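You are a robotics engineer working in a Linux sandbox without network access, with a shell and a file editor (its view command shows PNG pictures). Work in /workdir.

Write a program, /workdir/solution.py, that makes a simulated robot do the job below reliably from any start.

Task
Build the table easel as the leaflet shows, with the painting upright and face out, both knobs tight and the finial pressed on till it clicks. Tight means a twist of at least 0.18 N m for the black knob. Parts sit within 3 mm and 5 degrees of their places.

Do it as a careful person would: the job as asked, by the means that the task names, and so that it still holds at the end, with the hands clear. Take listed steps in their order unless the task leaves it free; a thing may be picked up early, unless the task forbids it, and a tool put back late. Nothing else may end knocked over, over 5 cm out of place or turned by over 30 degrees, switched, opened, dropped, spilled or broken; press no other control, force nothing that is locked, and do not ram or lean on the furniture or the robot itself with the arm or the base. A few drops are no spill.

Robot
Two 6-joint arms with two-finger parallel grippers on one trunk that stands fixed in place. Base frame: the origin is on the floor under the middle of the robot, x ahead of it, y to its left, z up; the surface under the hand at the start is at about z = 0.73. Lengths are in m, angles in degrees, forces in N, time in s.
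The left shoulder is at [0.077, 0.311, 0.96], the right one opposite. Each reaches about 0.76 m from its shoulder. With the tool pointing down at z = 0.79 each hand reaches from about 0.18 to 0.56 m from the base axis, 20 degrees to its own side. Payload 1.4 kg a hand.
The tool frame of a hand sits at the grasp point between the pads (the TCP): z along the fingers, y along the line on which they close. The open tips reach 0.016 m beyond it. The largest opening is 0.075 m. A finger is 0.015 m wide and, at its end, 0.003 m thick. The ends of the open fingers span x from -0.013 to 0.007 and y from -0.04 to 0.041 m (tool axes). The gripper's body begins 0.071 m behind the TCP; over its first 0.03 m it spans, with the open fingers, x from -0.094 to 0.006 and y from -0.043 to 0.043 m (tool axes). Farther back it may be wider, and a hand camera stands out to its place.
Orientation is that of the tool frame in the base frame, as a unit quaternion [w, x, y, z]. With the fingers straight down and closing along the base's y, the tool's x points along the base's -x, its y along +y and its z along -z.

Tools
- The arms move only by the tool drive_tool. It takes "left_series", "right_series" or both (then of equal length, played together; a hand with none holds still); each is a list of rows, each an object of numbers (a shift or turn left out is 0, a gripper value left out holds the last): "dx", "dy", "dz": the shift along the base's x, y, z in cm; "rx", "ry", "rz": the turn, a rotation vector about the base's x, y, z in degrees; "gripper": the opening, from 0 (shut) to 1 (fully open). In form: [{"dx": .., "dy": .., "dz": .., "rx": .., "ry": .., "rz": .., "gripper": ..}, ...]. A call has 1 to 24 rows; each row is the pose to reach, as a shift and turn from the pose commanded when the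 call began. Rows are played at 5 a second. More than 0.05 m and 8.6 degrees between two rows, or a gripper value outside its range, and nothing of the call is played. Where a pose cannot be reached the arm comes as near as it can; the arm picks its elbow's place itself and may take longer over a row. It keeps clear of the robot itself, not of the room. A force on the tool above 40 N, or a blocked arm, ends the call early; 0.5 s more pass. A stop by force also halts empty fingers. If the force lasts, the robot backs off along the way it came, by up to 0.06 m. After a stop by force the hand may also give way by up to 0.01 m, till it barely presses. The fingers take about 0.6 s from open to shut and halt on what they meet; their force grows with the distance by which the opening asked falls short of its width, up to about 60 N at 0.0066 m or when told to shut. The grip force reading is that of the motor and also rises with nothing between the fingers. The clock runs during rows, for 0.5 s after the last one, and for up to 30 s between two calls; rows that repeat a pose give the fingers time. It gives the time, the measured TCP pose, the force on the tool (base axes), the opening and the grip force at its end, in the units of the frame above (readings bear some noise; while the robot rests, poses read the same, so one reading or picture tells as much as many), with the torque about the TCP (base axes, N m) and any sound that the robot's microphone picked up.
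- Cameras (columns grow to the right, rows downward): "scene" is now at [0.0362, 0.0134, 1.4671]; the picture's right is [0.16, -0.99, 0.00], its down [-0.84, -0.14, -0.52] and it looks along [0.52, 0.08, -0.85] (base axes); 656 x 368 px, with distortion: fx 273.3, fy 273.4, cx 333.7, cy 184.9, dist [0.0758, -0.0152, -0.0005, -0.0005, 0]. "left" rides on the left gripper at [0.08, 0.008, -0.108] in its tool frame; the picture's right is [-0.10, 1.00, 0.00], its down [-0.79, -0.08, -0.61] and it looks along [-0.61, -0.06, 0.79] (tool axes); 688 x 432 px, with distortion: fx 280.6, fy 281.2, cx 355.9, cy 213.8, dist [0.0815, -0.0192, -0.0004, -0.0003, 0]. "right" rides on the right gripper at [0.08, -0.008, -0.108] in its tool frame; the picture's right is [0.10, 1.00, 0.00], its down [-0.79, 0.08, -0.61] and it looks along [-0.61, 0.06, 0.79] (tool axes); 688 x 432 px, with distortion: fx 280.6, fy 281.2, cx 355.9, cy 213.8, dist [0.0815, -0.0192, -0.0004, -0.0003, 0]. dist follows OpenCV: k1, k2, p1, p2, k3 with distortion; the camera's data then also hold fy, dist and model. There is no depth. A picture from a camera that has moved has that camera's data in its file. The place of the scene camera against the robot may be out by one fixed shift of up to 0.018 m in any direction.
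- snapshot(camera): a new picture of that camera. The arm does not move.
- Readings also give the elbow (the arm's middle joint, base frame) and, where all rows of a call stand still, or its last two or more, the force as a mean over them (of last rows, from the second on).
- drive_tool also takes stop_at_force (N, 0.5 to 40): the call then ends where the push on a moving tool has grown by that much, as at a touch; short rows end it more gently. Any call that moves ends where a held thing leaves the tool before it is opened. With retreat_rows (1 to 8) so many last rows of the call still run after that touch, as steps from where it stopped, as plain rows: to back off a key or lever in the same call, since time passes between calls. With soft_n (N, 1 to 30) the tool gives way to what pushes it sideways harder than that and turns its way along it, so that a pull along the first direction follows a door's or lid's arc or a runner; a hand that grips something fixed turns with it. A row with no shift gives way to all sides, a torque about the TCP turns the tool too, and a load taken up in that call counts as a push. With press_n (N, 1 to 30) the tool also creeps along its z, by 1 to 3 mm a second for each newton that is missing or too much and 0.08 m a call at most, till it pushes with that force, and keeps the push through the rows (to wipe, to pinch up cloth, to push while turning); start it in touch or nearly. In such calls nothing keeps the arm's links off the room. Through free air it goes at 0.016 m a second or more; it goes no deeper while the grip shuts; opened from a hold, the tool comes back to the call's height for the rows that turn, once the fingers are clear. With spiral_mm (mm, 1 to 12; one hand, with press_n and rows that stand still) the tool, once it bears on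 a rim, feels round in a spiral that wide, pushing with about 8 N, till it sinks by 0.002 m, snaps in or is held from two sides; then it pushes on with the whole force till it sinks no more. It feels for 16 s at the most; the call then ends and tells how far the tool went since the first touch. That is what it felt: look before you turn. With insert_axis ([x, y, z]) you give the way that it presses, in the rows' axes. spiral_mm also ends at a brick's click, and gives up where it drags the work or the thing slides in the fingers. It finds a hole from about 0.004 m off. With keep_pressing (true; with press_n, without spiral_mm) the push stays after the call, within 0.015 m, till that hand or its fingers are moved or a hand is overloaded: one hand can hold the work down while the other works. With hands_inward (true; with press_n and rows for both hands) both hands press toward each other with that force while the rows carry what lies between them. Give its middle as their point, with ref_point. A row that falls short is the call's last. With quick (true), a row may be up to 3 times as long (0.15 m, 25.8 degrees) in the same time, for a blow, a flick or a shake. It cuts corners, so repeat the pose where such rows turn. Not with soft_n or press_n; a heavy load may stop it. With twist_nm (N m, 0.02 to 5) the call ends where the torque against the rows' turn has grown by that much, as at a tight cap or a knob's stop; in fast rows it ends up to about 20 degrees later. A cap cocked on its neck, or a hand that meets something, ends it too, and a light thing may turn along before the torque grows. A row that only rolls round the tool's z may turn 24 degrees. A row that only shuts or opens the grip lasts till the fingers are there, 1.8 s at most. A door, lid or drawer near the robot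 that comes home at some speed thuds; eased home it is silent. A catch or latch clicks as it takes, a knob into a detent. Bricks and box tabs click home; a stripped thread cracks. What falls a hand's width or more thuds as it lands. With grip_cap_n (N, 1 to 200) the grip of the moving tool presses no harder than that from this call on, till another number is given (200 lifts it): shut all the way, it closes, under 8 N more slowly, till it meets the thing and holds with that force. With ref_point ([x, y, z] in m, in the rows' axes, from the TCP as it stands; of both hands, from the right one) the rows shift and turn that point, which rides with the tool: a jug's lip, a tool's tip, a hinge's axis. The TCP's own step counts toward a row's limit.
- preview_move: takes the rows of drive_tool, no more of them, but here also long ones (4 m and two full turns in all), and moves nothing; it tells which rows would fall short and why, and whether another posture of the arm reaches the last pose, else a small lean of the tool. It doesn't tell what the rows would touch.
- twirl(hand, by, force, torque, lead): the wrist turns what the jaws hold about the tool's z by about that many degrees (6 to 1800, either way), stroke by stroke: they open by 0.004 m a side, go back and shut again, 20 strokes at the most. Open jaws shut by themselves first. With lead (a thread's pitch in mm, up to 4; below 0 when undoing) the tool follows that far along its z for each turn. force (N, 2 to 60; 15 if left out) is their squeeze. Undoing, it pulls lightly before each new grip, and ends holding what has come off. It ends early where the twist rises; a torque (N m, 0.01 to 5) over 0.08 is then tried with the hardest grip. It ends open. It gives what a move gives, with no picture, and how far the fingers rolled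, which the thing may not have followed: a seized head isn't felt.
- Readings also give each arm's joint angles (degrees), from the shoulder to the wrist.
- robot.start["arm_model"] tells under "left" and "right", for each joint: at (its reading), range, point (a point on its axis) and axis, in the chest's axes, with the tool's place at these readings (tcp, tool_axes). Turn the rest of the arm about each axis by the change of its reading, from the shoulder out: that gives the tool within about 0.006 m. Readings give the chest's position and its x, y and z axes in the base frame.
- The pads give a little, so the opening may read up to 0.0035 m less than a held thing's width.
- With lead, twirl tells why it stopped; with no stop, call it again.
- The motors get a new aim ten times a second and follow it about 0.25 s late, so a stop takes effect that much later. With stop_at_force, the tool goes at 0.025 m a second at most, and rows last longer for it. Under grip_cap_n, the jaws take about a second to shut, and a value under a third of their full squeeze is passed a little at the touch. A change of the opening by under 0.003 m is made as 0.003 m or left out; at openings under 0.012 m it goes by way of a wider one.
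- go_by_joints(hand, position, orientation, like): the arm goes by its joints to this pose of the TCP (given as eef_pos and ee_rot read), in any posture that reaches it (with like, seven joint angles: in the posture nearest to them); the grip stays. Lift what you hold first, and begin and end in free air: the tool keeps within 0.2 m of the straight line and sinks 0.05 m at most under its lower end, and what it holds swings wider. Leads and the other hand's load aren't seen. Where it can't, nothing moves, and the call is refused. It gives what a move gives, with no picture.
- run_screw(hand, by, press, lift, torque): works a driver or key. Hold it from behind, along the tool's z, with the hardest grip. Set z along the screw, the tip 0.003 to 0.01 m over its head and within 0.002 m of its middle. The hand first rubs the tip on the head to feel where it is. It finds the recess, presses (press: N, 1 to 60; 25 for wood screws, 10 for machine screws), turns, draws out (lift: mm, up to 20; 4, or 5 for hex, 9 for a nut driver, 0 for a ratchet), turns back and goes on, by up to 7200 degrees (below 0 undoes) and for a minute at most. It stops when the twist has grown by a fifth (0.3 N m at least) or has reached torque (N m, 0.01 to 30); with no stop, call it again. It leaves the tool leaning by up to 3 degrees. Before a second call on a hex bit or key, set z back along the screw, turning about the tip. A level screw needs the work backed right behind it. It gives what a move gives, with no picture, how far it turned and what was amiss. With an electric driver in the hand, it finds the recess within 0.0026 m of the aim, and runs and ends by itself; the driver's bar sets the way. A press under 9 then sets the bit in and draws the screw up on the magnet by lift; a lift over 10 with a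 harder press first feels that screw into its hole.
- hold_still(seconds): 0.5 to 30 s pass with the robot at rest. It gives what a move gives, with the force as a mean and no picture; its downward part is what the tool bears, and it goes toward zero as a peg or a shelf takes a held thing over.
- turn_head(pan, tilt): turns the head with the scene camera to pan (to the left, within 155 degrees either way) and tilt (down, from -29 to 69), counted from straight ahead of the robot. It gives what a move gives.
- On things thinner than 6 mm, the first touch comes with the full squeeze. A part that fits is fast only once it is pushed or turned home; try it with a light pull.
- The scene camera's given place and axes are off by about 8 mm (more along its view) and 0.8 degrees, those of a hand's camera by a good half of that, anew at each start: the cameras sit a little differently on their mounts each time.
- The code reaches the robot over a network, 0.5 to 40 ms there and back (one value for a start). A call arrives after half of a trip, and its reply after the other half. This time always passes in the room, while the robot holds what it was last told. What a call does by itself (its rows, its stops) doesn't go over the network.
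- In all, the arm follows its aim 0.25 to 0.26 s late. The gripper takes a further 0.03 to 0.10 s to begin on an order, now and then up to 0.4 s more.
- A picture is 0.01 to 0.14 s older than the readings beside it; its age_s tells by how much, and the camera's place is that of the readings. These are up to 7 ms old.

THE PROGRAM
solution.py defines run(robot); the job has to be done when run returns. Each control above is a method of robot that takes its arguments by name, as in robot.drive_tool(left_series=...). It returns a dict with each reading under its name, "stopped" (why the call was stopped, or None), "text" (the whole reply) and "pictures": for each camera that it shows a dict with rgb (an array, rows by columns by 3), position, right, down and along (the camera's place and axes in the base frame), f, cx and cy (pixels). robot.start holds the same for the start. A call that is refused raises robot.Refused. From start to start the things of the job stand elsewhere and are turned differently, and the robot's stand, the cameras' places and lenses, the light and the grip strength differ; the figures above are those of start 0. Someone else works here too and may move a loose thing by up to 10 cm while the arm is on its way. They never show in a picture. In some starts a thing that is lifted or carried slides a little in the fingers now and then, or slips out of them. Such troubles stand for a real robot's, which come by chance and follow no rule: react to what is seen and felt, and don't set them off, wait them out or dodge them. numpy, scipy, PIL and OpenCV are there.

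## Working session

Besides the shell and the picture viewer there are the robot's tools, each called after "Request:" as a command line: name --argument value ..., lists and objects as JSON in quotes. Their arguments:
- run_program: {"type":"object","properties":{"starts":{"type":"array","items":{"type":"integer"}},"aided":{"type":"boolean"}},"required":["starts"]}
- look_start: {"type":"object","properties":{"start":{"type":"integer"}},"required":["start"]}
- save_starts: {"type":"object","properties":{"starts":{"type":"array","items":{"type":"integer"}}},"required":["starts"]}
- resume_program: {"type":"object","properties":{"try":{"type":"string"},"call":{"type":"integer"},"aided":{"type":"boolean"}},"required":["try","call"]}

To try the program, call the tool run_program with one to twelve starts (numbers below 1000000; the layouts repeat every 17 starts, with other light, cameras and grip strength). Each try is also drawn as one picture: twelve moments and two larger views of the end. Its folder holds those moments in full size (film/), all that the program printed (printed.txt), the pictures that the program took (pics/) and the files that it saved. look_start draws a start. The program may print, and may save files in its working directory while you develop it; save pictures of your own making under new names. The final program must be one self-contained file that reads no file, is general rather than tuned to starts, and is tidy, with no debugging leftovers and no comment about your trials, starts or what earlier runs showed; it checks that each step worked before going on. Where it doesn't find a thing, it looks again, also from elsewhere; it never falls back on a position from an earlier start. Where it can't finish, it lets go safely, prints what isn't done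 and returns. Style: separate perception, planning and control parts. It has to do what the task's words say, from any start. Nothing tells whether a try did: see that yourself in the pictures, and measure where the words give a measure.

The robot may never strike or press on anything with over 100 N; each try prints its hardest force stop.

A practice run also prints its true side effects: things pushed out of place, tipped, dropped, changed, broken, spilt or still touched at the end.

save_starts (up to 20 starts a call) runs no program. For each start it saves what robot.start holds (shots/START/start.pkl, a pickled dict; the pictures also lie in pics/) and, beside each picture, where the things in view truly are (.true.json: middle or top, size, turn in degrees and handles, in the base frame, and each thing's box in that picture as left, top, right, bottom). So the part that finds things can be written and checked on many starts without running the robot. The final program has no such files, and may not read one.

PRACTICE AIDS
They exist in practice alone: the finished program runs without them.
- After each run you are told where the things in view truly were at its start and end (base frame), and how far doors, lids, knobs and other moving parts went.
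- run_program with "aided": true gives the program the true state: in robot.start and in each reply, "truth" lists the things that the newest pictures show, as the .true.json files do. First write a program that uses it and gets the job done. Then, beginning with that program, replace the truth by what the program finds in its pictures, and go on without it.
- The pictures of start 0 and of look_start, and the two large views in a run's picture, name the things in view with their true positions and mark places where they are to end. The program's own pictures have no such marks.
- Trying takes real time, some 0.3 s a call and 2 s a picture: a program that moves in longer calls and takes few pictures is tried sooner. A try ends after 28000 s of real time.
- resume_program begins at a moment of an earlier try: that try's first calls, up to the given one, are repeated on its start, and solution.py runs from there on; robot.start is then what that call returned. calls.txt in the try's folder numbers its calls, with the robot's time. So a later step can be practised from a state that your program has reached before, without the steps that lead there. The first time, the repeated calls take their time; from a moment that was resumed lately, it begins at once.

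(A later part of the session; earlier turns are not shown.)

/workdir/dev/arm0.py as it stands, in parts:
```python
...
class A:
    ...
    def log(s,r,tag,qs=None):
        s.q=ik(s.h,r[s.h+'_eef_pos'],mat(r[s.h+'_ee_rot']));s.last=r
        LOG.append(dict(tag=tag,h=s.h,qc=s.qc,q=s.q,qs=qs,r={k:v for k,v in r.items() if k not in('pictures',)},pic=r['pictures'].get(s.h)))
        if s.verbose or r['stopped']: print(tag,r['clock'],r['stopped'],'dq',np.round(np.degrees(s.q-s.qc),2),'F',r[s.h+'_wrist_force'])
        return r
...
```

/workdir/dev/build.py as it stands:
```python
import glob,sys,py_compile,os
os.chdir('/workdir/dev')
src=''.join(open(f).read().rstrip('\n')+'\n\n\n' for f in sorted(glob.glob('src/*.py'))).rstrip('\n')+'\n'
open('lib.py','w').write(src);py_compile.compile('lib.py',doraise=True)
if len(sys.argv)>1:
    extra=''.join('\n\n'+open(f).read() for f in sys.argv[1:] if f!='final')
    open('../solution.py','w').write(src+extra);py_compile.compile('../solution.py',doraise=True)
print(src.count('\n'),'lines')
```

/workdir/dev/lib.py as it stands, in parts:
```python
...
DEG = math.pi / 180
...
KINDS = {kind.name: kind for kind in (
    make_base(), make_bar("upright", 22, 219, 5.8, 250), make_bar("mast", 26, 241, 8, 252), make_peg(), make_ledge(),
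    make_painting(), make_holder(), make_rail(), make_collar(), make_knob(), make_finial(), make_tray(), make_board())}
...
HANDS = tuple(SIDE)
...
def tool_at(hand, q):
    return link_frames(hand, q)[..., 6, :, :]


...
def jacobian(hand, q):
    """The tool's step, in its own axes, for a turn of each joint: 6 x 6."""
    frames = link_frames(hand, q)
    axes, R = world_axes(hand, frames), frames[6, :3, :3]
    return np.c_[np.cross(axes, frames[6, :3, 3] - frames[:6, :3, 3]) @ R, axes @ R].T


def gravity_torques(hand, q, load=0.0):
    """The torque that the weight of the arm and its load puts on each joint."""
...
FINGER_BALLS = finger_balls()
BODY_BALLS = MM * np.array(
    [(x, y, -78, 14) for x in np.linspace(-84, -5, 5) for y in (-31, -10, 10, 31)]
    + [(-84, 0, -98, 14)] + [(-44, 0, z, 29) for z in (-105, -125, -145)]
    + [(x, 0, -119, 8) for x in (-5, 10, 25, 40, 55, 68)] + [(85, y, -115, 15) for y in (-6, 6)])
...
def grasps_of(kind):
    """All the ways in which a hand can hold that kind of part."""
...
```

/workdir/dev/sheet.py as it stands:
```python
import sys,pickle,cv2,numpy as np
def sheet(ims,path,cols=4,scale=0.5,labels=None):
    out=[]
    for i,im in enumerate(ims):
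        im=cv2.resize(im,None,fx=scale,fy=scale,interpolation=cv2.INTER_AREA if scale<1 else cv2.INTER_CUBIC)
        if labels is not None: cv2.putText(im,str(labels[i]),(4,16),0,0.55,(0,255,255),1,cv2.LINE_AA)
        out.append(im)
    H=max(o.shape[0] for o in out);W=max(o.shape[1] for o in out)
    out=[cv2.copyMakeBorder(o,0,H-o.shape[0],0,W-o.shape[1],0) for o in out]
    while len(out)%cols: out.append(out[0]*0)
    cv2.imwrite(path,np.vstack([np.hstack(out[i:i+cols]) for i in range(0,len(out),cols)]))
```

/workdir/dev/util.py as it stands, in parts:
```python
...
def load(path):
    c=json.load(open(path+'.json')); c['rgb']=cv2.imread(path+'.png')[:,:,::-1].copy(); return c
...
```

```bash
cd /workdir/dev; ls ../runs/*/*.pkl; cat > fr2.py <<'E'
from tools import *
import glob
for f in sorted(glob.glob('../runs/*/log.pkl')):
    A=pickle.load(open(f,'rb'))
    for h in HANDS:
        rows=[];pq=None;pc=None
        for l in A:
            if l['h']!=h or l.get('qs') is None: continue
            qs=np.array(l['qs']);q=l['q'];qc=l['qc']
            if pc is not None:
                P=np.r_[[pc],qs];D=np.diff(P,axis=0);run=np.zeros(6)
                for d in D: run=np.where(d*run>=0,run+d,d)
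                rows.append((run,q-qc,gravity_torques(h,q),q-pq,len(qs)))
            pq,pc=q,qc
        if len(rows)<15: continue
        run,e,g,mv=[np.array([r[k] for r in rows]) for k in range(4)]
        print(f,h,len(rows))
        for j in range(6):
            m=abs(run[:,j])>4*DEG
            if m.sum()<8: continue
            d=np.sign(run[m,j]);y=e[m,j]/DEG;out=[]
            for Xf in (np.c_[-d,d*0+1],np.c_[-d,d*0+1,g[m,j]],np.c_[-d,d*0+1,g[m,j],-d*abs(g[m,j])],np.c_[-d,d*0+1,g[m,j],-d*abs(g[m,j]),d*np.log(abs(run[m,j])/DEG/10)]):
                c=np.linalg.lstsq(Xf,y,rcond=None)[0];out.append('%s %.2f'%(c.round(2),np.std(y-Xf@c)))
            print(' j',j+1,m.sum(),'tau %.1f..%.1f'%(g[m,j].min(),g[m,j].max()),' | '.join(out))
E
python build.py; python fr2.py
```

```text
../runs/008_start0/log.pkl
../runs/010_start1/log.pkl
../runs/011_start0/log.pkl
1326 lines
../runs/008_start0/log.pkl left 66
 j 1 56 tau 0.0..0.0 [0.29 0.04] 0.25 | [0.29 0.04 0.  ] 0.25 | [0.29 0.04 0.   0.  ] 0.25 | [0.33 0.04 0.   0.   0.1 ] 0.24
 j 2 61 tau 4.8..12.7 [ 1.11 -0.09] 0.34 | [ 1.1  -0.04 -0.01] 0.34 | [ 0.31 -0.29  0.06  0.12] 0.28 | [ 0.39 -0.19  0.05  0.12  0.07] 0.27
 j 3 58 tau 2.5..5.3 [0.96 0.22] 0.39 | [ 0.98  0.71 -0.1 ] 0.38 | [ 1.07  0.79 -0.12 -0.02] 0.38 | [ 1.15  0.87 -0.13 -0.05 -0.07] 0.38
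 j 4 55 tau -0.1..1.0 [ 0.81 -0.1 ] 0.45 | [ 0.77 -0.2   0.42] 0.44 | [ 0.63 -0.13 -0.17  0.82] 0.42 | [ 0.62 -0.13 -0.18  0.81 -0.01] 0.42
 j 5 53 tau -0.3..0.3 [ 0.81 -0.07] 0.25 | [ 0.66 -0.03  1.61] 0.17 | [ 0.63 -0.03  0.25  1.52] 0.16 | [ 0.62 -0.03  0.2   1.53 -0.01] 0.16
 j 6 59 tau -0.0..0.1 [0.78 0.09] 0.34 | [0.77 0.09 2.04] 0.34 | [ 0.74  0.09 -2.46  7.38] 0.34 | [ 0.55  0.09 -2.92  7.85 -0.1 ] 0.33
../runs/008_start0/log.pkl right 55
 j 1 46 tau 0.0..0.0 [0.23 0.08] 0.19 | [0.23 0.08 0.  ] 0.19 | [0.23 0.08 0.   0.  ] 0.19 | [0.29 0.08 0.   0.   0.08] 0.19
 j 2 45 tau 4.1..13.2 [ 1.   -0.19] 0.42 | [ 1.04 -0.34  0.02] 0.42 | [ 0.16 -0.71  0.11  0.14] 0.34 | [ 0.21 -0.67  0.1   0.14  0.05] 0.34
 j 3 50 tau 2.2..5.6 [0.93 0.21] 0.50 | [ 0.96  0.74 -0.11] 0.50 | [ 1.83  1.46 -0.25 -0.18] 0.49 | [ 2.07  1.84 -0.33 -0.24 -0.09] 0.49
 j 4 47 tau -0.2..0.9 [0.84 0.04] 0.44 | [ 0.75 -0.14  0.65] 0.42 | [ 0.85 -0.17  0.98 -0.49] 0.42 | [ 0.85 -0.17  0.98 -0.48  0.01] 0.42
 j 5 51 tau -0.3..0.3 [1.01 0.01] 0.24 | [0.89 0.04 1.64] 0.18 | [ 0.85  0.04 -2.35  4.19] 0.18 | [ 0.85  0.04 -2.33  4.15 -0.01] 0.18
 j 6 53 tau -0.0..0.0 [0.8  0.13] 0.34 | [0.78 0.14 5.07] 0.34 | [ 0.79  0.14  5.39 -0.81] 0.34 | [ 0.75  0.14  4.82 -0.79 -0.03] 0.34
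../runs/010_start1/log.pkl right 265
../runs/011_start0/log.pkl left 29
 j 1 9 tau 0.0..0.0 [ 0.1  -0.03] 0.17 | [ 0.1  -0.03  0.  ] 0.17 | [ 0.1  -0.03  0.    0.  ] 0.17 | [-0.67 -0.04  0.    0.   -0.53] 0.11
 j 5 9 tau -0.1..0.2 [0.81 0.04] 0.14 | [ 0.68 -0.04  1.34] 0.13 | [  0.76  -0.03  28.85 -28.04] 0.10 | [  0.45  -0.08 -12.02  13.73  -0.17] 0.06
 j 6 8 tau -0.1..0.1 [1.11 0.1 ] 0.16 | [0.97 0.09 4.16] 0.14 | [   1.18    0.06  212.78 -213.64] 0.10 | [   1.35    0.07  211.7  -212.79    0.07] 0.10
../runs/011_start0/log.pkl right 29
 j 1 11 tau 0.0..0.0 [-0.15  0.  ] 0.22 | [-0.15  0.    0.  ] 0.22 | [-0.15  0.    0.    0.  ] 0.22 | [0.08 0.   0.   0.   0.16] 0.21
 j 3 9 tau 5.0..6.1 [1.18 0.02] 0.32 | [ 1.18 -0.4   0.07] 0.32 | [ 0.58 -0.14  0.03  0.11] 0.32 | [ 0.48 -0.16  0.04  0.12 -0.02] 0.32
```

```bash
cd /workdir/dev; sed -n '/^def run/,$p' ../runs/010_start1/solution.py; sed -n '/^def run/,$p' ../runs/009_start1/solution.py | head -40; cat > fr3.py <<'E'
from tools import *
A=pickle.load(open('../runs/010_start1/log.pkl','rb'))
pc=None;n=0;last=None
for l in A:
    if l['h']!='right':continue
    if pc is not None:
        n=n+1 if l['tag']==last else 0
        if n<9: print(l['tag'],'%.1f'%l['r']['clock'],0 if l['qs'] is None else len(l['qs']),'dc',(l['qc']-pc)/DEG,'dq',(l['q']-pq)/DEG,'e',(l['q']-l['qc'])/DEG)
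    pc,pq,last=l['qc'],l['q'],l['tag']
E
python fr3.py | cut -c1-150 | head -70
```

```text
def run(robot):
    rng=np.random.default_rng(0)
    a=A(robot,'right')
    q0=ik('right',[0.36,-0.15,0.97],ori(20,10))
    a.goto(q0,extra=3)
    for k in range(10):
        a.rows([q0+np.radians([2,3.5,-3,2.5,2.5,2.5])*(1 if k<5 else -1)]*2,'away')
        a.rows([q0]*2,'back')
    for amp in [1.5,2.0,2.4]:
        a.rows([q0+np.radians(amp)*np.array([0.5,1.1,-1,0.8,0.8,0.8])*(1-i/23)*(-1)**(i//2) for i in range(24)],'dither2')
    for amp in [2.0,2.4]:
        a.rows([q0+np.radians(amp)*np.array([0.5,1.1,-1,0.8,0.8,0.8])*(1-i/23)*(-1)**(i//3) for i in range(24)],'dither3')
    base=np.array([0.5,1.4,1.2,0.9,0.9,0.9])
    for k in range(70):
        c=a.q.copy();a.rows([c],'centre');c=a.q.copy()
        amp=np.radians(base*rng.uniform(1.0,2.2,6))*np.where(rng.random(6)<0.5+np.degrees(q0-c)*0.3,1,-1)
        while np.linalg.norm(fk('right',c+amp)[0]-fk('right',c)[0])>0.04: amp*=0.9
        a.rows([c+amp,c],'pulse')
    for k in range(50):
        c=a.q.copy();a.rows([c],'centre');c=a.q.copy()
        amp=np.radians(base*rng.uniform(0.8,2.0,6))*np.where(rng.random(6)<0.5+np.degrees(q0-c)*0.3,1,-1)
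        a.rows([c+amp]*2,'step')
    pickle.dump(LOG,open('log.pkl','wb'))
def run(robot):
    rng=np.random.default_rng(0)
    a=A(robot,'right')
    q0=ik('right',[0.36,-0.15,0.97],ori(20,10))
    a.goto(q0,extra=3)
    for k in range(10):
        a.rows([q0+np.radians(2.5)*(1 if k<5 else -1)]*2,'away')
        a.rows([q0]*2,'back')
    for amp in [1.5,2.0,2.4]:
        a.rows([q0+np.radians(amp)*(1-i/23)*(-1)**(i//2) for i in range(24)],'dither2')
    for amp in [2.0,2.4]:
        a.rows([q0+np.radians(amp)*(1-i/23)*(-1)**(i//3) for i in range(24)],'dither3')
    base=np.array([0.5,1.4,1.2,0.9,0.9,0.9])
    for k in range(70):
        c=a.q.copy();a.rows([c],'centre');c=a.q.copy()
        amp=np.radians(base*rng.uniform(1.0,2.2,6))*np.where(rng.random(6)<0.5+np.degrees(q0-c)*0.3,1,-1)
        while np.linalg.norm(fk('right',c+amp)[0]-fk('right',c)[0])>0.04: amp*=0.9
        a.rows([c+amp,c],'pulse')
    for k in range(50):
        c=a.q.copy();a.rows([c],'centre');c=a.q.copy()
        amp=np.radians(base*rng.uniform(0.8,2.0,6))*np.where(rng.random(6)<0.5+np.degrees(q0-c)*0.3,1,-1)
        a.rows([c+amp]*2,'step')
    pickle.dump(LOG,open('log.pkl','wb'))
away 2.7 2 dc [ 2.   3.5 -3.   2.5  2.5  2.5] dq [ 1.95  2.58 -2.98  0.65  2.44  1.19] e [-0.32 -1.46  1.58 -1.11 -0.9  -0.78]
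back 3.6 2 dc [-2.  -3.5  3.  -2.5 -2.5 -2.5] dq [-1.25 -0.52  0.63 -0.48 -0.79 -1.09] e [ 0.44  1.52 -0.79  0.91  0.82  0.64]
away 4.5 2 dc [ 2.   3.5 -3.   2.5  2.5  2.5] dq [ 1.3   0.43 -0.67  0.57  1.05  1.12] e [-0.27 -1.55  1.54 -1.02 -0.64 -0.75]
back 5.6 2 dc [-2.  -3.5  3.  -2.5 -2.5 -2.5] dq [-1.2  -0.42  0.54 -0.5  -0.79 -1.16] e [ 0.53  1.53 -0.92  0.99  1.07  0.6 ]
away 6.5 2 dc [ 2.   3.5 -3.   2.5  2.5  2.5] dq [ 1.03  0.51 -0.49  0.41  0.62  1.  ] e [-0.44 -1.45  1.6  -1.11 -0.8  -0.9 ]
back 7.5 2 dc [-2.  -3.5  3.  -2.5 -2.5 -2.5] dq [-1.18 -1.02  0.94 -0.82 -0.98 -1.02] e [ 0.38  1.02 -0.46  0.58  0.72  0.58]
away 8.4 2 dc [ 2.   3.5 -3.   2.5  2.5  2.5] dq [ 1.19  0.9  -0.7   0.69  0.98  1.03] e [-0.43 -1.57  1.84 -1.23 -0.8  -0.89]
back 9.3 2 dc [-2.  -3.5  3.  -2.5 -2.5 -2.5] dq [-1.08 -0.27  0.08 -0.27 -0.72 -0.79] e [ 0.49  1.65 -1.08  1.    0.97  0.81]
away 10.2 2 dc [ 2.   3.5 -3.   2.5  2.5  2.5] dq [ 1.21  0.7  -0.67  0.69  0.78  0.93] e [-0.3  -1.14  1.25 -0.81 -0.75 -0.76]
back 11.2 2 dc [-2.  -3.5  3.  -2.5 -2.5 -2.5] dq [-1.24 -1.1   1.16 -1.07 -0.94 -0.97] e [ 0.47  1.25 -0.59  0.62  0.82  0.77]
away 12.1 2 dc [-2.  -3.5  3.  -2.5 -2.5 -2.5] dq [-2.06 -3.9   2.83 -2.36 -2.34 -2.61] e [ 0.4   0.86 -0.77  0.77  0.98  0.66]
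back 13.2 2 dc [ 2.   3.5 -3.   2.5  2.5  2.5] dq [ 1.26  1.1  -0.56  0.7   0.84  0.97] e [-0.34 -1.54  1.67 -1.03 -0.67 -0.87]
away 14.1 2 dc [-2.  -3.5  3.  -2.5 -2.5 -2.5] dq [-1.1  -0.5   0.2  -0.36 -0.86 -0.92] e [ 0.56  1.46 -1.13  1.11  0.97  0.7 ]
back 15.1 2 dc [ 2.   3.5 -3.   2.5  2.5  2.5] dq [ 1.02  0.44 -0.13  0.3   0.73  0.83] e [-0.42 -1.6   1.74 -1.09 -0.8  -0.97]
away 16.1 2 dc [-2.  -3.5  3.  -2.5 -2.5 -2.5] dq [-0.99 -0.5   0.24 -0.36 -0.72 -0.81] e [ 0.58  1.4  -1.01  1.05  0.97  0.72]
back 17.0 2 dc [ 2.   3.5 -3.   2.5  2.5  2.5] dq [ 1.12  0.87 -0.67  0.54  0.71  0.82] e [-0.3  -1.23  1.32 -0.91 -0.82 -0.95]
away 17.9 2 dc [-2.  -3.5  3.  -2.5 -2.5 -2.5] dq [-1.25 -0.89  0.61 -0.48 -0.84 -0.94] e [ 0.45  1.38 -1.07  1.1   0.84  0.61]
back 18.8 2 dc [ 2.   3.5 -3.   2.5  2.5  2.5] dq [ 1.18  1.16 -0.99  0.77  1.03  0.99] e [-0.37 -0.96  0.94 -0.62 -0.63 -0.9 ]
away 19.8 2 dc [-2.  -3.5  3.  -2.5 -2.5 -2.5] dq [-1.2  -0.76  0.79 -0.7  -0.86 -0.91] e [ 0.44  1.78 -1.27  1.18  1.01  0.69]
back 20.8 2 dc [ 2.   3.5 -3.   2.5  2.5  2.5] dq [ 1.12  0.49 -0.16  0.16  0.66  0.85] e [-0.44 -1.23  1.57 -1.16 -0.83 -0.96]
dither2 26.1 24 dc [0. 0. 0. 0. 0. 0.] dq [ 0.46  1.42 -1.5   1.22  0.74  0.76] e [ 0.03  0.19  0.06  0.07 -0.09 -0.19]
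dither2 31.4 24 dc [0. 0. 0. 0. 0. 0.] dq [ 0.06  0.24 -0.01 -0.2   0.13  0.16] e [ 0.08  0.43  0.05 -0.13  0.04 -0.03]
dither2 36.7 24 dc [0. 0. 0. 0. 0. 0.] dq [-0.02 -0.14  0.32  0.08  0.06  0.22] e [ 0.06  0.28  0.38 -0.05  0.1   0.19]
dither3 42.1 24 dc [0. 0. 0. 0. 0. 0.] dq [ 0.04 -0.28  0.21 -0.08 -0.1  -0.31] e [ 0.11  0.01  0.59 -0.13  0.   -0.12]
dither3 47.4 24 dc [0. 0. 0. 0. 0. 0.] dq [-0.02  0.26 -0.46  0.17 -0.12 -0.12] e [ 0.09  0.27  0.12  0.04 -0.12 -0.24]
centre 48.1 1 dc [ 0.09  0.27  0.12  0.04 -0.12 -0.24] dq [-0.02 -0.01  0.04 -0.06 -0.11 -0.01] e [-0.02 -0.01  0.04 -0.06 -0.11 -0.01]
pulse 49.0 2 dc [-0.02 -0.01  0.04 -0.06 -0.11 -0.01] dq [-0.05 -0.01  0.04 -0.05 -0.46  0.21] e [-0.05 -0.01  0.04 -0.05 -0.46  0.21]
centre 49.8 1 dc [-0.05 -0.01  0.04 -0.05 -0.46  0.21] dq [0. 0. 0. 0. 0. 0.] e [0. 0. 0. 0. 0. 0.]
pulse 50.7 2 dc [0. 0. 0. 0. 0. 0.] dq [ 0.1  -0.09  0.69 -0.06  0.19 -0.26] e [ 0.1  -0.09  0.69 -0.06  0.19 -0.26]
centre 51.4 1 dc [ 0.1  -0.09  0.69 -0.06  0.19 -0.26] dq [ 0.04 -0.02  0.03 -0.    0.01  0.04] e [ 0.04 -0.02  0.03 -0.    0.01  0.04]
pulse 52.3 2 dc [ 0.04 -0.02  0.03 -0.    0.01  0.04] dq [-0.01  0.12  1.44 -0.58  0.08  0.13] e [-0.01  0.12  1.44 -0.58  0.08  0.13]
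centre 53.0 1 dc [-0.01  0.12  1.44 -0.58  0.08  0.13] dq [ 0.05 -0.01  0.06 -0.05 -0.   -0.06] e [ 0.05 -0.01  0.06 -0.05 -0.   -0.06]
pulse 54.0 2 dc [ 0.05 -0.01  0.06 -0.05 -0.   -0.06] dq [ 0.02  0.48 -0.22 -0.09  0.19  0.01] e [ 0.02  0.48 -0.22 -0.09  0.19  0.01]
centre 54.7 1 dc [ 0.02  0.48 -0.22 -0.09  0.19  0.01] dq [ 0.01  0.01  0.01 -0.02  0.    0.01] e [ 0.01  0.01  0.01 -0.02  0.    0.01]
pulse 55.6 2 dc [ 0.01  0.01  0.01 -0.02  0.    0.01] dq [ 0.09  0.47 -0.18  0.02  0.28  0.08] e [ 0.09  0.47 -0.18  0.02  0.28  0.08]
centre 56.3 1 dc [ 0.09  0.47 -0.18  0.02  0.28  0.08] dq [-0.01 -0.03  0.06 -0.03 -0.   -0.01] e [-0.01 -0.03  0.06 -0.03 -0.   -0.01]
pulse 57.2 2 dc [-0.01 -0.03  0.06 -0.03 -0.   -0.01] dq [ 0.02  0.06 -0.07  0.23 -0.07 -0.09] e [ 0.02  0.06 -0.07  0.23 -0.07 -0.09]
centre 58.0 1 dc [ 0.02  0.06 -0.07  0.23 -0.07 -0.09] dq [ 0.05  0.   -0.    0.   -0.   -0.07] e [ 0.05  0.   -0.    0.   -0.   -0.07]
pulse 58.9 2 dc [ 0.05  0.   -0.    0.   -0.   -0.07] dq [-0.13 -0.19 -0.04  0.08 -0.12 -0.49] e [-0.13 -0.19 -0.04  0.08 -0.12 -0.49]
centre 59.6 1 dc [-0.13 -0.19 -0.04  0.08 -0.12 -0.49] dq [-0.01 -0.01 -0.01  0.02 -0.   -0.01] e [-0.01 -0.01 -0.01  0.02 -0.   -0.01]
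pulse 60.5 2 dc [-0.01 -0.01 -0.01  0.02 -0.   -0.01] dq [ 0.11  0.01 -0.24 -0.25  0.01 -0.26] e [ 0.11  0.01 -0.24 -0.25  0.01 -0.26]
centre 61.2 1 dc [ 0.11  0.01 -0.24 -0.25  0.01 -0.26] dq [ 0.07 -0.    0.05 -0.05  0.   -0.04] e [ 0.07 -0.    0.05 -0.05  0.   -0.04]
pulse 62.2 2 dc [ 0.07 -0.    0.05 -0.05  0.   -0.04] dq [-0.16 -0.21 -0.13  0.12  0.04 -0.16] e [-0.16 -0.21 -0.13  0.12  0.04 -0.16]
centre 62.9 1 dc [-0.16 -0.21 -0.13  0.12  0.04 -0.16] dq [-0.03 -0.11  0.11 -0.11  0.03  0.08] e [-0.03 -0.11  0.11 -0.11  0.03  0.08]
pulse 63.8 2 dc [-0.03 -0.11  0.11 -0.11  0.03  0.08] dq [ 0.12 -0.32  0.03 -0.02 -0.26  0.03] e [ 0.12 -0.32  0.03 -0.02 -0.26  0.03]
centre 64.5 1 dc [ 0.12 -0.32  0.03 -0.02 -0.26  0.03] dq [ 0.1   0.01 -0.04  0.03  0.01 -0.02] e [ 0.1   0.01 -0.04  0.03  0.01 -0.02]
pulse 65.5 2 dc [ 0.1   0.01 -0.04  0.03  0.01 -0.02] dq [-0.02  0.23 -0.39  0.15 -0.   -0.01] e [-0.02  0.23 -0.39  0.15 -0.   -0.01]
centre 66.2 1 dc [-0.02  0.23 -0.39  0.15 -0.   -0.01] dq [ 0.02 -0.01  0.03 -0.02  0.    0.02] e [ 0.02 -0.01  0.03 -0.02  0.    0.02]
pulse 67.1 2 dc [ 0.02 -0.01  0.03 -0.02  0.    0.02] dq [-0.16 -0.02  0.    0.03 -0.38 -0.01] e [-0.16 -0.02  0.    0.03 -0.38 -0.01]
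centre 67.8 1 dc [-0.16 -0.02  0.    0.03 -0.38 -0.01] dq [ 0.01  0.01  0.01 -0.02  0.    0.01] e [ 0.01  0.01  0.01 -0.02  0.    0.01]
pulse 68.7 2 dc [ 0.01  0.01  0.01 -0.02  0.    0.01] dq [-0.11 -0.08 -0.05  0.38  0.04 -0.  ] e [-0.11 -0.08 -0.05  0.38  0.04 -0.  ]
centre 69.5 1 dc [-0.11 -0.08 -0.05  0.38  0.04 -0.  ] dq [-0.08  0.   -0.01 -0.    0.01  0.15] e [-0.08  0.   -0.01 -0.    0.01  0.15]
pulse 70.4 2 dc [-0.08  0.   -0.01 -0.    0.01  0.15] dq [ 0.05  0.07 -0.23  0.08  0.13 -0.18] e [ 0.05  0.07 -0.23  0.08  0.13 -0.18]
centre 71.1 1 dc [ 0.05  0.07 -0.23  0.08  0.13 -0.18] dq [-0.08 -0.12  0.17 -0.16  0.03  0.03] e [-0.08 -0.12  0.17 -0.16  0.03  0.03]
pulse 72.0 2 dc [-0.08 -0.12  0.17 -0.16  0.03  0.03] dq [-0.05 -0.03 -0.01 -0.24 -0.17 -0.04] e [-0.05 -0.03 -0.01 -0.24 -0.17 -0.04]
centre 72.7 1 dc [-0.05 -0.03 -0.01 -0.24 -0.17 -0.04] dq [ 0.02  0.11 -0.09  0.09 -0.03  0.02] e [ 0.02  0.11 -0.09  0.09 -0.03  0.02]
pulse 73.7 2 dc [ 0.02  0.11 -0.09  0.09 -0.03  0.02] dq [-0.01 -0.08  0.05  0.16  0.08 -0.02] e [-0.01 -0.08  0.05  0.16  0.08 -0.02]
centre 74.4 1 dc [-0.01 -0.08  0.05  0.16  0.08 -0.02] dq [-0.03 -0.09  0.08 -0.11  0.03 -0.03] e [-0.03 -0.09  0.08 -0.11  0.03 -0.03]
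pulse 75.3 2 dc [-0.03 -0.09  0.08 -0.11  0.03 -0.03] dq [-0.07  0.07 -0.09  0.12 -0.03  0.05] e [-0.07  0.07 -0.09  0.12 -0.03  0.05]
centre 76.0 1 dc [-0.07  0.07 -0.09  0.12 -0.03  0.05] dq [ 0.09  0.05 -0.07  0.05  0.12 -0.03] e [ 0.09  0.05 -0.07  0.05  0.12 -0.03]
pulse 76.9 2 dc [ 0.09  0.05 -0.07  0.05  0.12 -0.03] dq [-0.12 -0.08  1.42 -0.28 -0.06  0.03] e [-0.12 -0.08  1.42 -0.28 -0.06  0.03]
centre 77.7 1 dc [-0.12 -0.08  1.42 -0.28 -0.06  0.03] dq [ 0.03 -0.03  0.08 -0.05  0.    0.03] e [ 0.03 -0.03  0.08 -0.05  0.    0.03]
pulse 78.6 2 dc [ 0.03 -0.03  0.08 -0.05  0.    0.03] dq [-0.    0.22 -0.34  0.29  0.19 -0.01] e [-0.    0.22 -0.34  0.29  0.19 -0.01]
centre 79.3 1 dc [-0.    0.22 -0.34  0.29  0.19 -0.01] dq [ 0.01 -0.02  0.07 -0.05  0.    0.01] e [ 0.01 -0.02  0.07 -0.05  0.    0.01]
pulse 80.2 2 dc [ 0.01 -0.02  0.07 -0.05  0.    0.01] dq [ 0.12 -0.09  0.03 -0.16  0.06 -0.11] e [ 0.12 -0.09  0.03 -0.16  0.06 -0.11]
centre 81.0 1 dc [ 0.12 -0.09  0.03 -0.16  0.06 -0.11] dq [ 0.22  0.14 -0.17  0.2   0.21  0.08] e [ 0.22  0.14 -0.17  0.2   0.21  0.08]
pulse 81.9 2 dc [ 0.22  0.14 -0.17  0.2   0.21  0.08] dq [ 0.03 -0.54  0.01 -0.17  0.09  0.13] e [ 0.03 -0.54  0.01 -0.17  0.09  0.13]
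centre 82.6 1 dc [ 0.03 -0.54  0.01 -0.17  0.09  0.13] dq [-0.08  0.06 -0.1   0.11 -0.15 -0.07] e [-0.08  0.06 -0.1   0.11 -0.15 -0.07]
pulse 83.5 2 dc [-0.08  0.06 -0.1   0.11 -0.15 -0.07] dq [-0.05 -0.28  0.03 -0.03 -0.16  0.07] e [-0.05 -0.28  0.03 -0.03 -0.16  0.07]
centre 84.2 1 dc [-0.05 -0.28  0.03 -0.03 -0.16  0.07] dq [ 0.05  0.01 -0.01  0.    0.01  0.05] e [ 0.05  0.01 -0.01  0.    0.01  0.05]Traceback (most recent call last):
  File "/workdir/dev/fr3.py", line 8, in <module>
    if n<9: print(l['tag'],'%.1f'%l['r']['clock'],0 if l['qs'] is None else len(l['qs']),'dc',(l['qc']-pc)/DEG,'dq',(l['q']-pq)/DEG,'e',(l['q']-l['qc'])/DEG)
            ~~~~~^^^^^^^^^^^^^^^^^^^^^^^^^^^^^^^^^^^^^^^^^^^^^^^^^^^^^^^^^^^^^^^^^^^^^^^^^^^^^^^^^^^^^^^^^^^^^^^^^^^^^^^^^^^^^^^^^^^^^^^^^^^^^^^^^^^^^^^^^^^^
BrokenPipeError: [Errno 32] Broken pipe
```

```bash
cd /workdir/dev; cat > fr4.py <<'E'
from tools import *
for f in ['008_start0','010_start1','011_start0']:
  A=pickle.load(open('../runs/%s/log.pkl'%f,'rb'))
  for h in HANDS:
    E=[];Tq=[];G=[]
    for l in A:
        if l['h']!=h or l.get('qs') is None: continue
        q=l['q'];R=tool_at(h,q)[:3,:3];W=np.r_[R.T@l['r'][h+'_wrist_force'],R.T@l['r'][h+'_torque']]
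        Tq.append(jacobian(h,q).T@W);E.append(q-l['qc']);G.append(gravity_torques(h,q))
    if len(E)<20:continue
    E,Tq,G=map(np.array,(E,Tq,G));o=[]
    for j in range(6):
        Xf=np.c_[Tq[:,j],np.ones(len(E))];c=np.linalg.lstsq(Xf,E[:,j],rcond=None)[0];o.append('k%.1f b%.2f s%.2f'%(1/c[0],c[1]/DEG,np.std(E[:,j]-Xf@c)/DEG))
    print(f,h,' | '.join(o))
print(A[5]['r']['text']);print(len(FINGER_BALLS),len(BODY_BALLS),[(k,len(grasps_of(v)),len(v.balls)) for k,v in KINDS.items() if v.grips])
print({k:A[5]['r'][k] for k in ('left_eef_pos','left_ee_rot','left_joint angles')})
E
python fr4.py
```

```text
008_start0 left k350.1 b-0.00 s0.35 | k-162.4 b-0.16 s1.07 | k149.4 b0.12 s0.52 | k-889.6 b-0.06 s0.93 | k-38.4 b-0.03 s0.70 | k35.7 b0.03 s0.67
008_start0 right k632.8 b0.09 s0.29 | k-261.3 b-0.05 s1.11 | k148.1 b0.13 s0.54 | k-419.7 b0.02 s0.89 | k342.2 b-0.06 s1.01 | k39.8 b0.14 s0.75
010_start1 right k94.8 b0.01 s0.19 | k-272.5 b0.11 s0.68 | k152.4 b0.12 s0.34 | k-313.2 b-0.04 s0.42 | k320.8 b-0.04 s0.42 | k14.2 b-0.05 s0.26
011_start0 left k254.8 b-0.19 s0.24 | k118.0 b0.17 s0.87 | k165.5 b-0.17 s0.56 | k-126.3 b0.76 s0.82 | k-500.7 b-0.07 s0.56 | k45.0 b-0.16 s0.79
011_start0 right k-2331.1 b-0.12 s0.44 | k285.0 b0.14 s0.92 | k161.7 b-0.24 s0.71 | k-203.9 b0.42 s0.95 | k-196.7 b0.11 s0.81 | k90.2 b-0.17 s0.89
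clock: 15.2
left_eef_pos: [0.3615, 0.0306, 0.9376]
left_ee_rot: [0.107, 0.96, 0.197, 0.168]
left_wrist_force: [0.2, 0.3, 1.5]
left_mean force: [-0.1, 0.26, 0.86]
left_torque: [-0.07, 0.09, 0.07]
left_grip_width: 0.0306
left_finger_force: 0.1
left_joint angles: [52.5, 10.1, 0.0, 110.3, 39.8, 101.8, -106.5]
left_elbow: [0.0999, 0.2471, 1.22]
right_eef_pos: [0.4315, -0.0495, 1.0132]
right_ee_rot: [0.178, -0.489, 0.754, 0.401]
right_wrist_force: [-7.1, 0.1, -1.9]
right_mean force: [-7.27, -0.31, -1.9]
right_torque: [-0.05, -0.05, -0.05]
right_grip_width: 0.075
right_finger_force: 0.0
right_joint angles: [19.6, 35.1, 0.0, 59.5, 72.2, 39.1, -40.0]
right_elbow: [0.2221, -0.2421, 1.1762]
right joints allow a turn about the tool's z of: [160.0, -70.0]
chest position: [-0.0001, -0.0001, 0.96]
chest axes: [[1.0, 0.0, 0.0], [0.0, 1.0, 0.0], [0.0, 0.0, 1.0]]
head pan, tilt: [9.3, 58.5]
64 32 [('base', 634, 260), ('upright', 4322, 40), ('mast', 4186, 42), ('peg', 960, 5), ('ledge', 3988, 114), ('painting', 4340, 126), ('holder', 2880, 21), ('rail', 1742, 45), ('collar', 720, 4), ('knob', 720, 9), ('finial', 436, 8)]
{'left_eef_pos': [0.3615, 0.0306, 0.9376], 'left_ee_rot': [0.107, 0.96, 0.197, 0.168], 'left_joint angles': [52.5, 10.1, 0.0, 110.3, 39.8, 101.8, -106.5]}
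```

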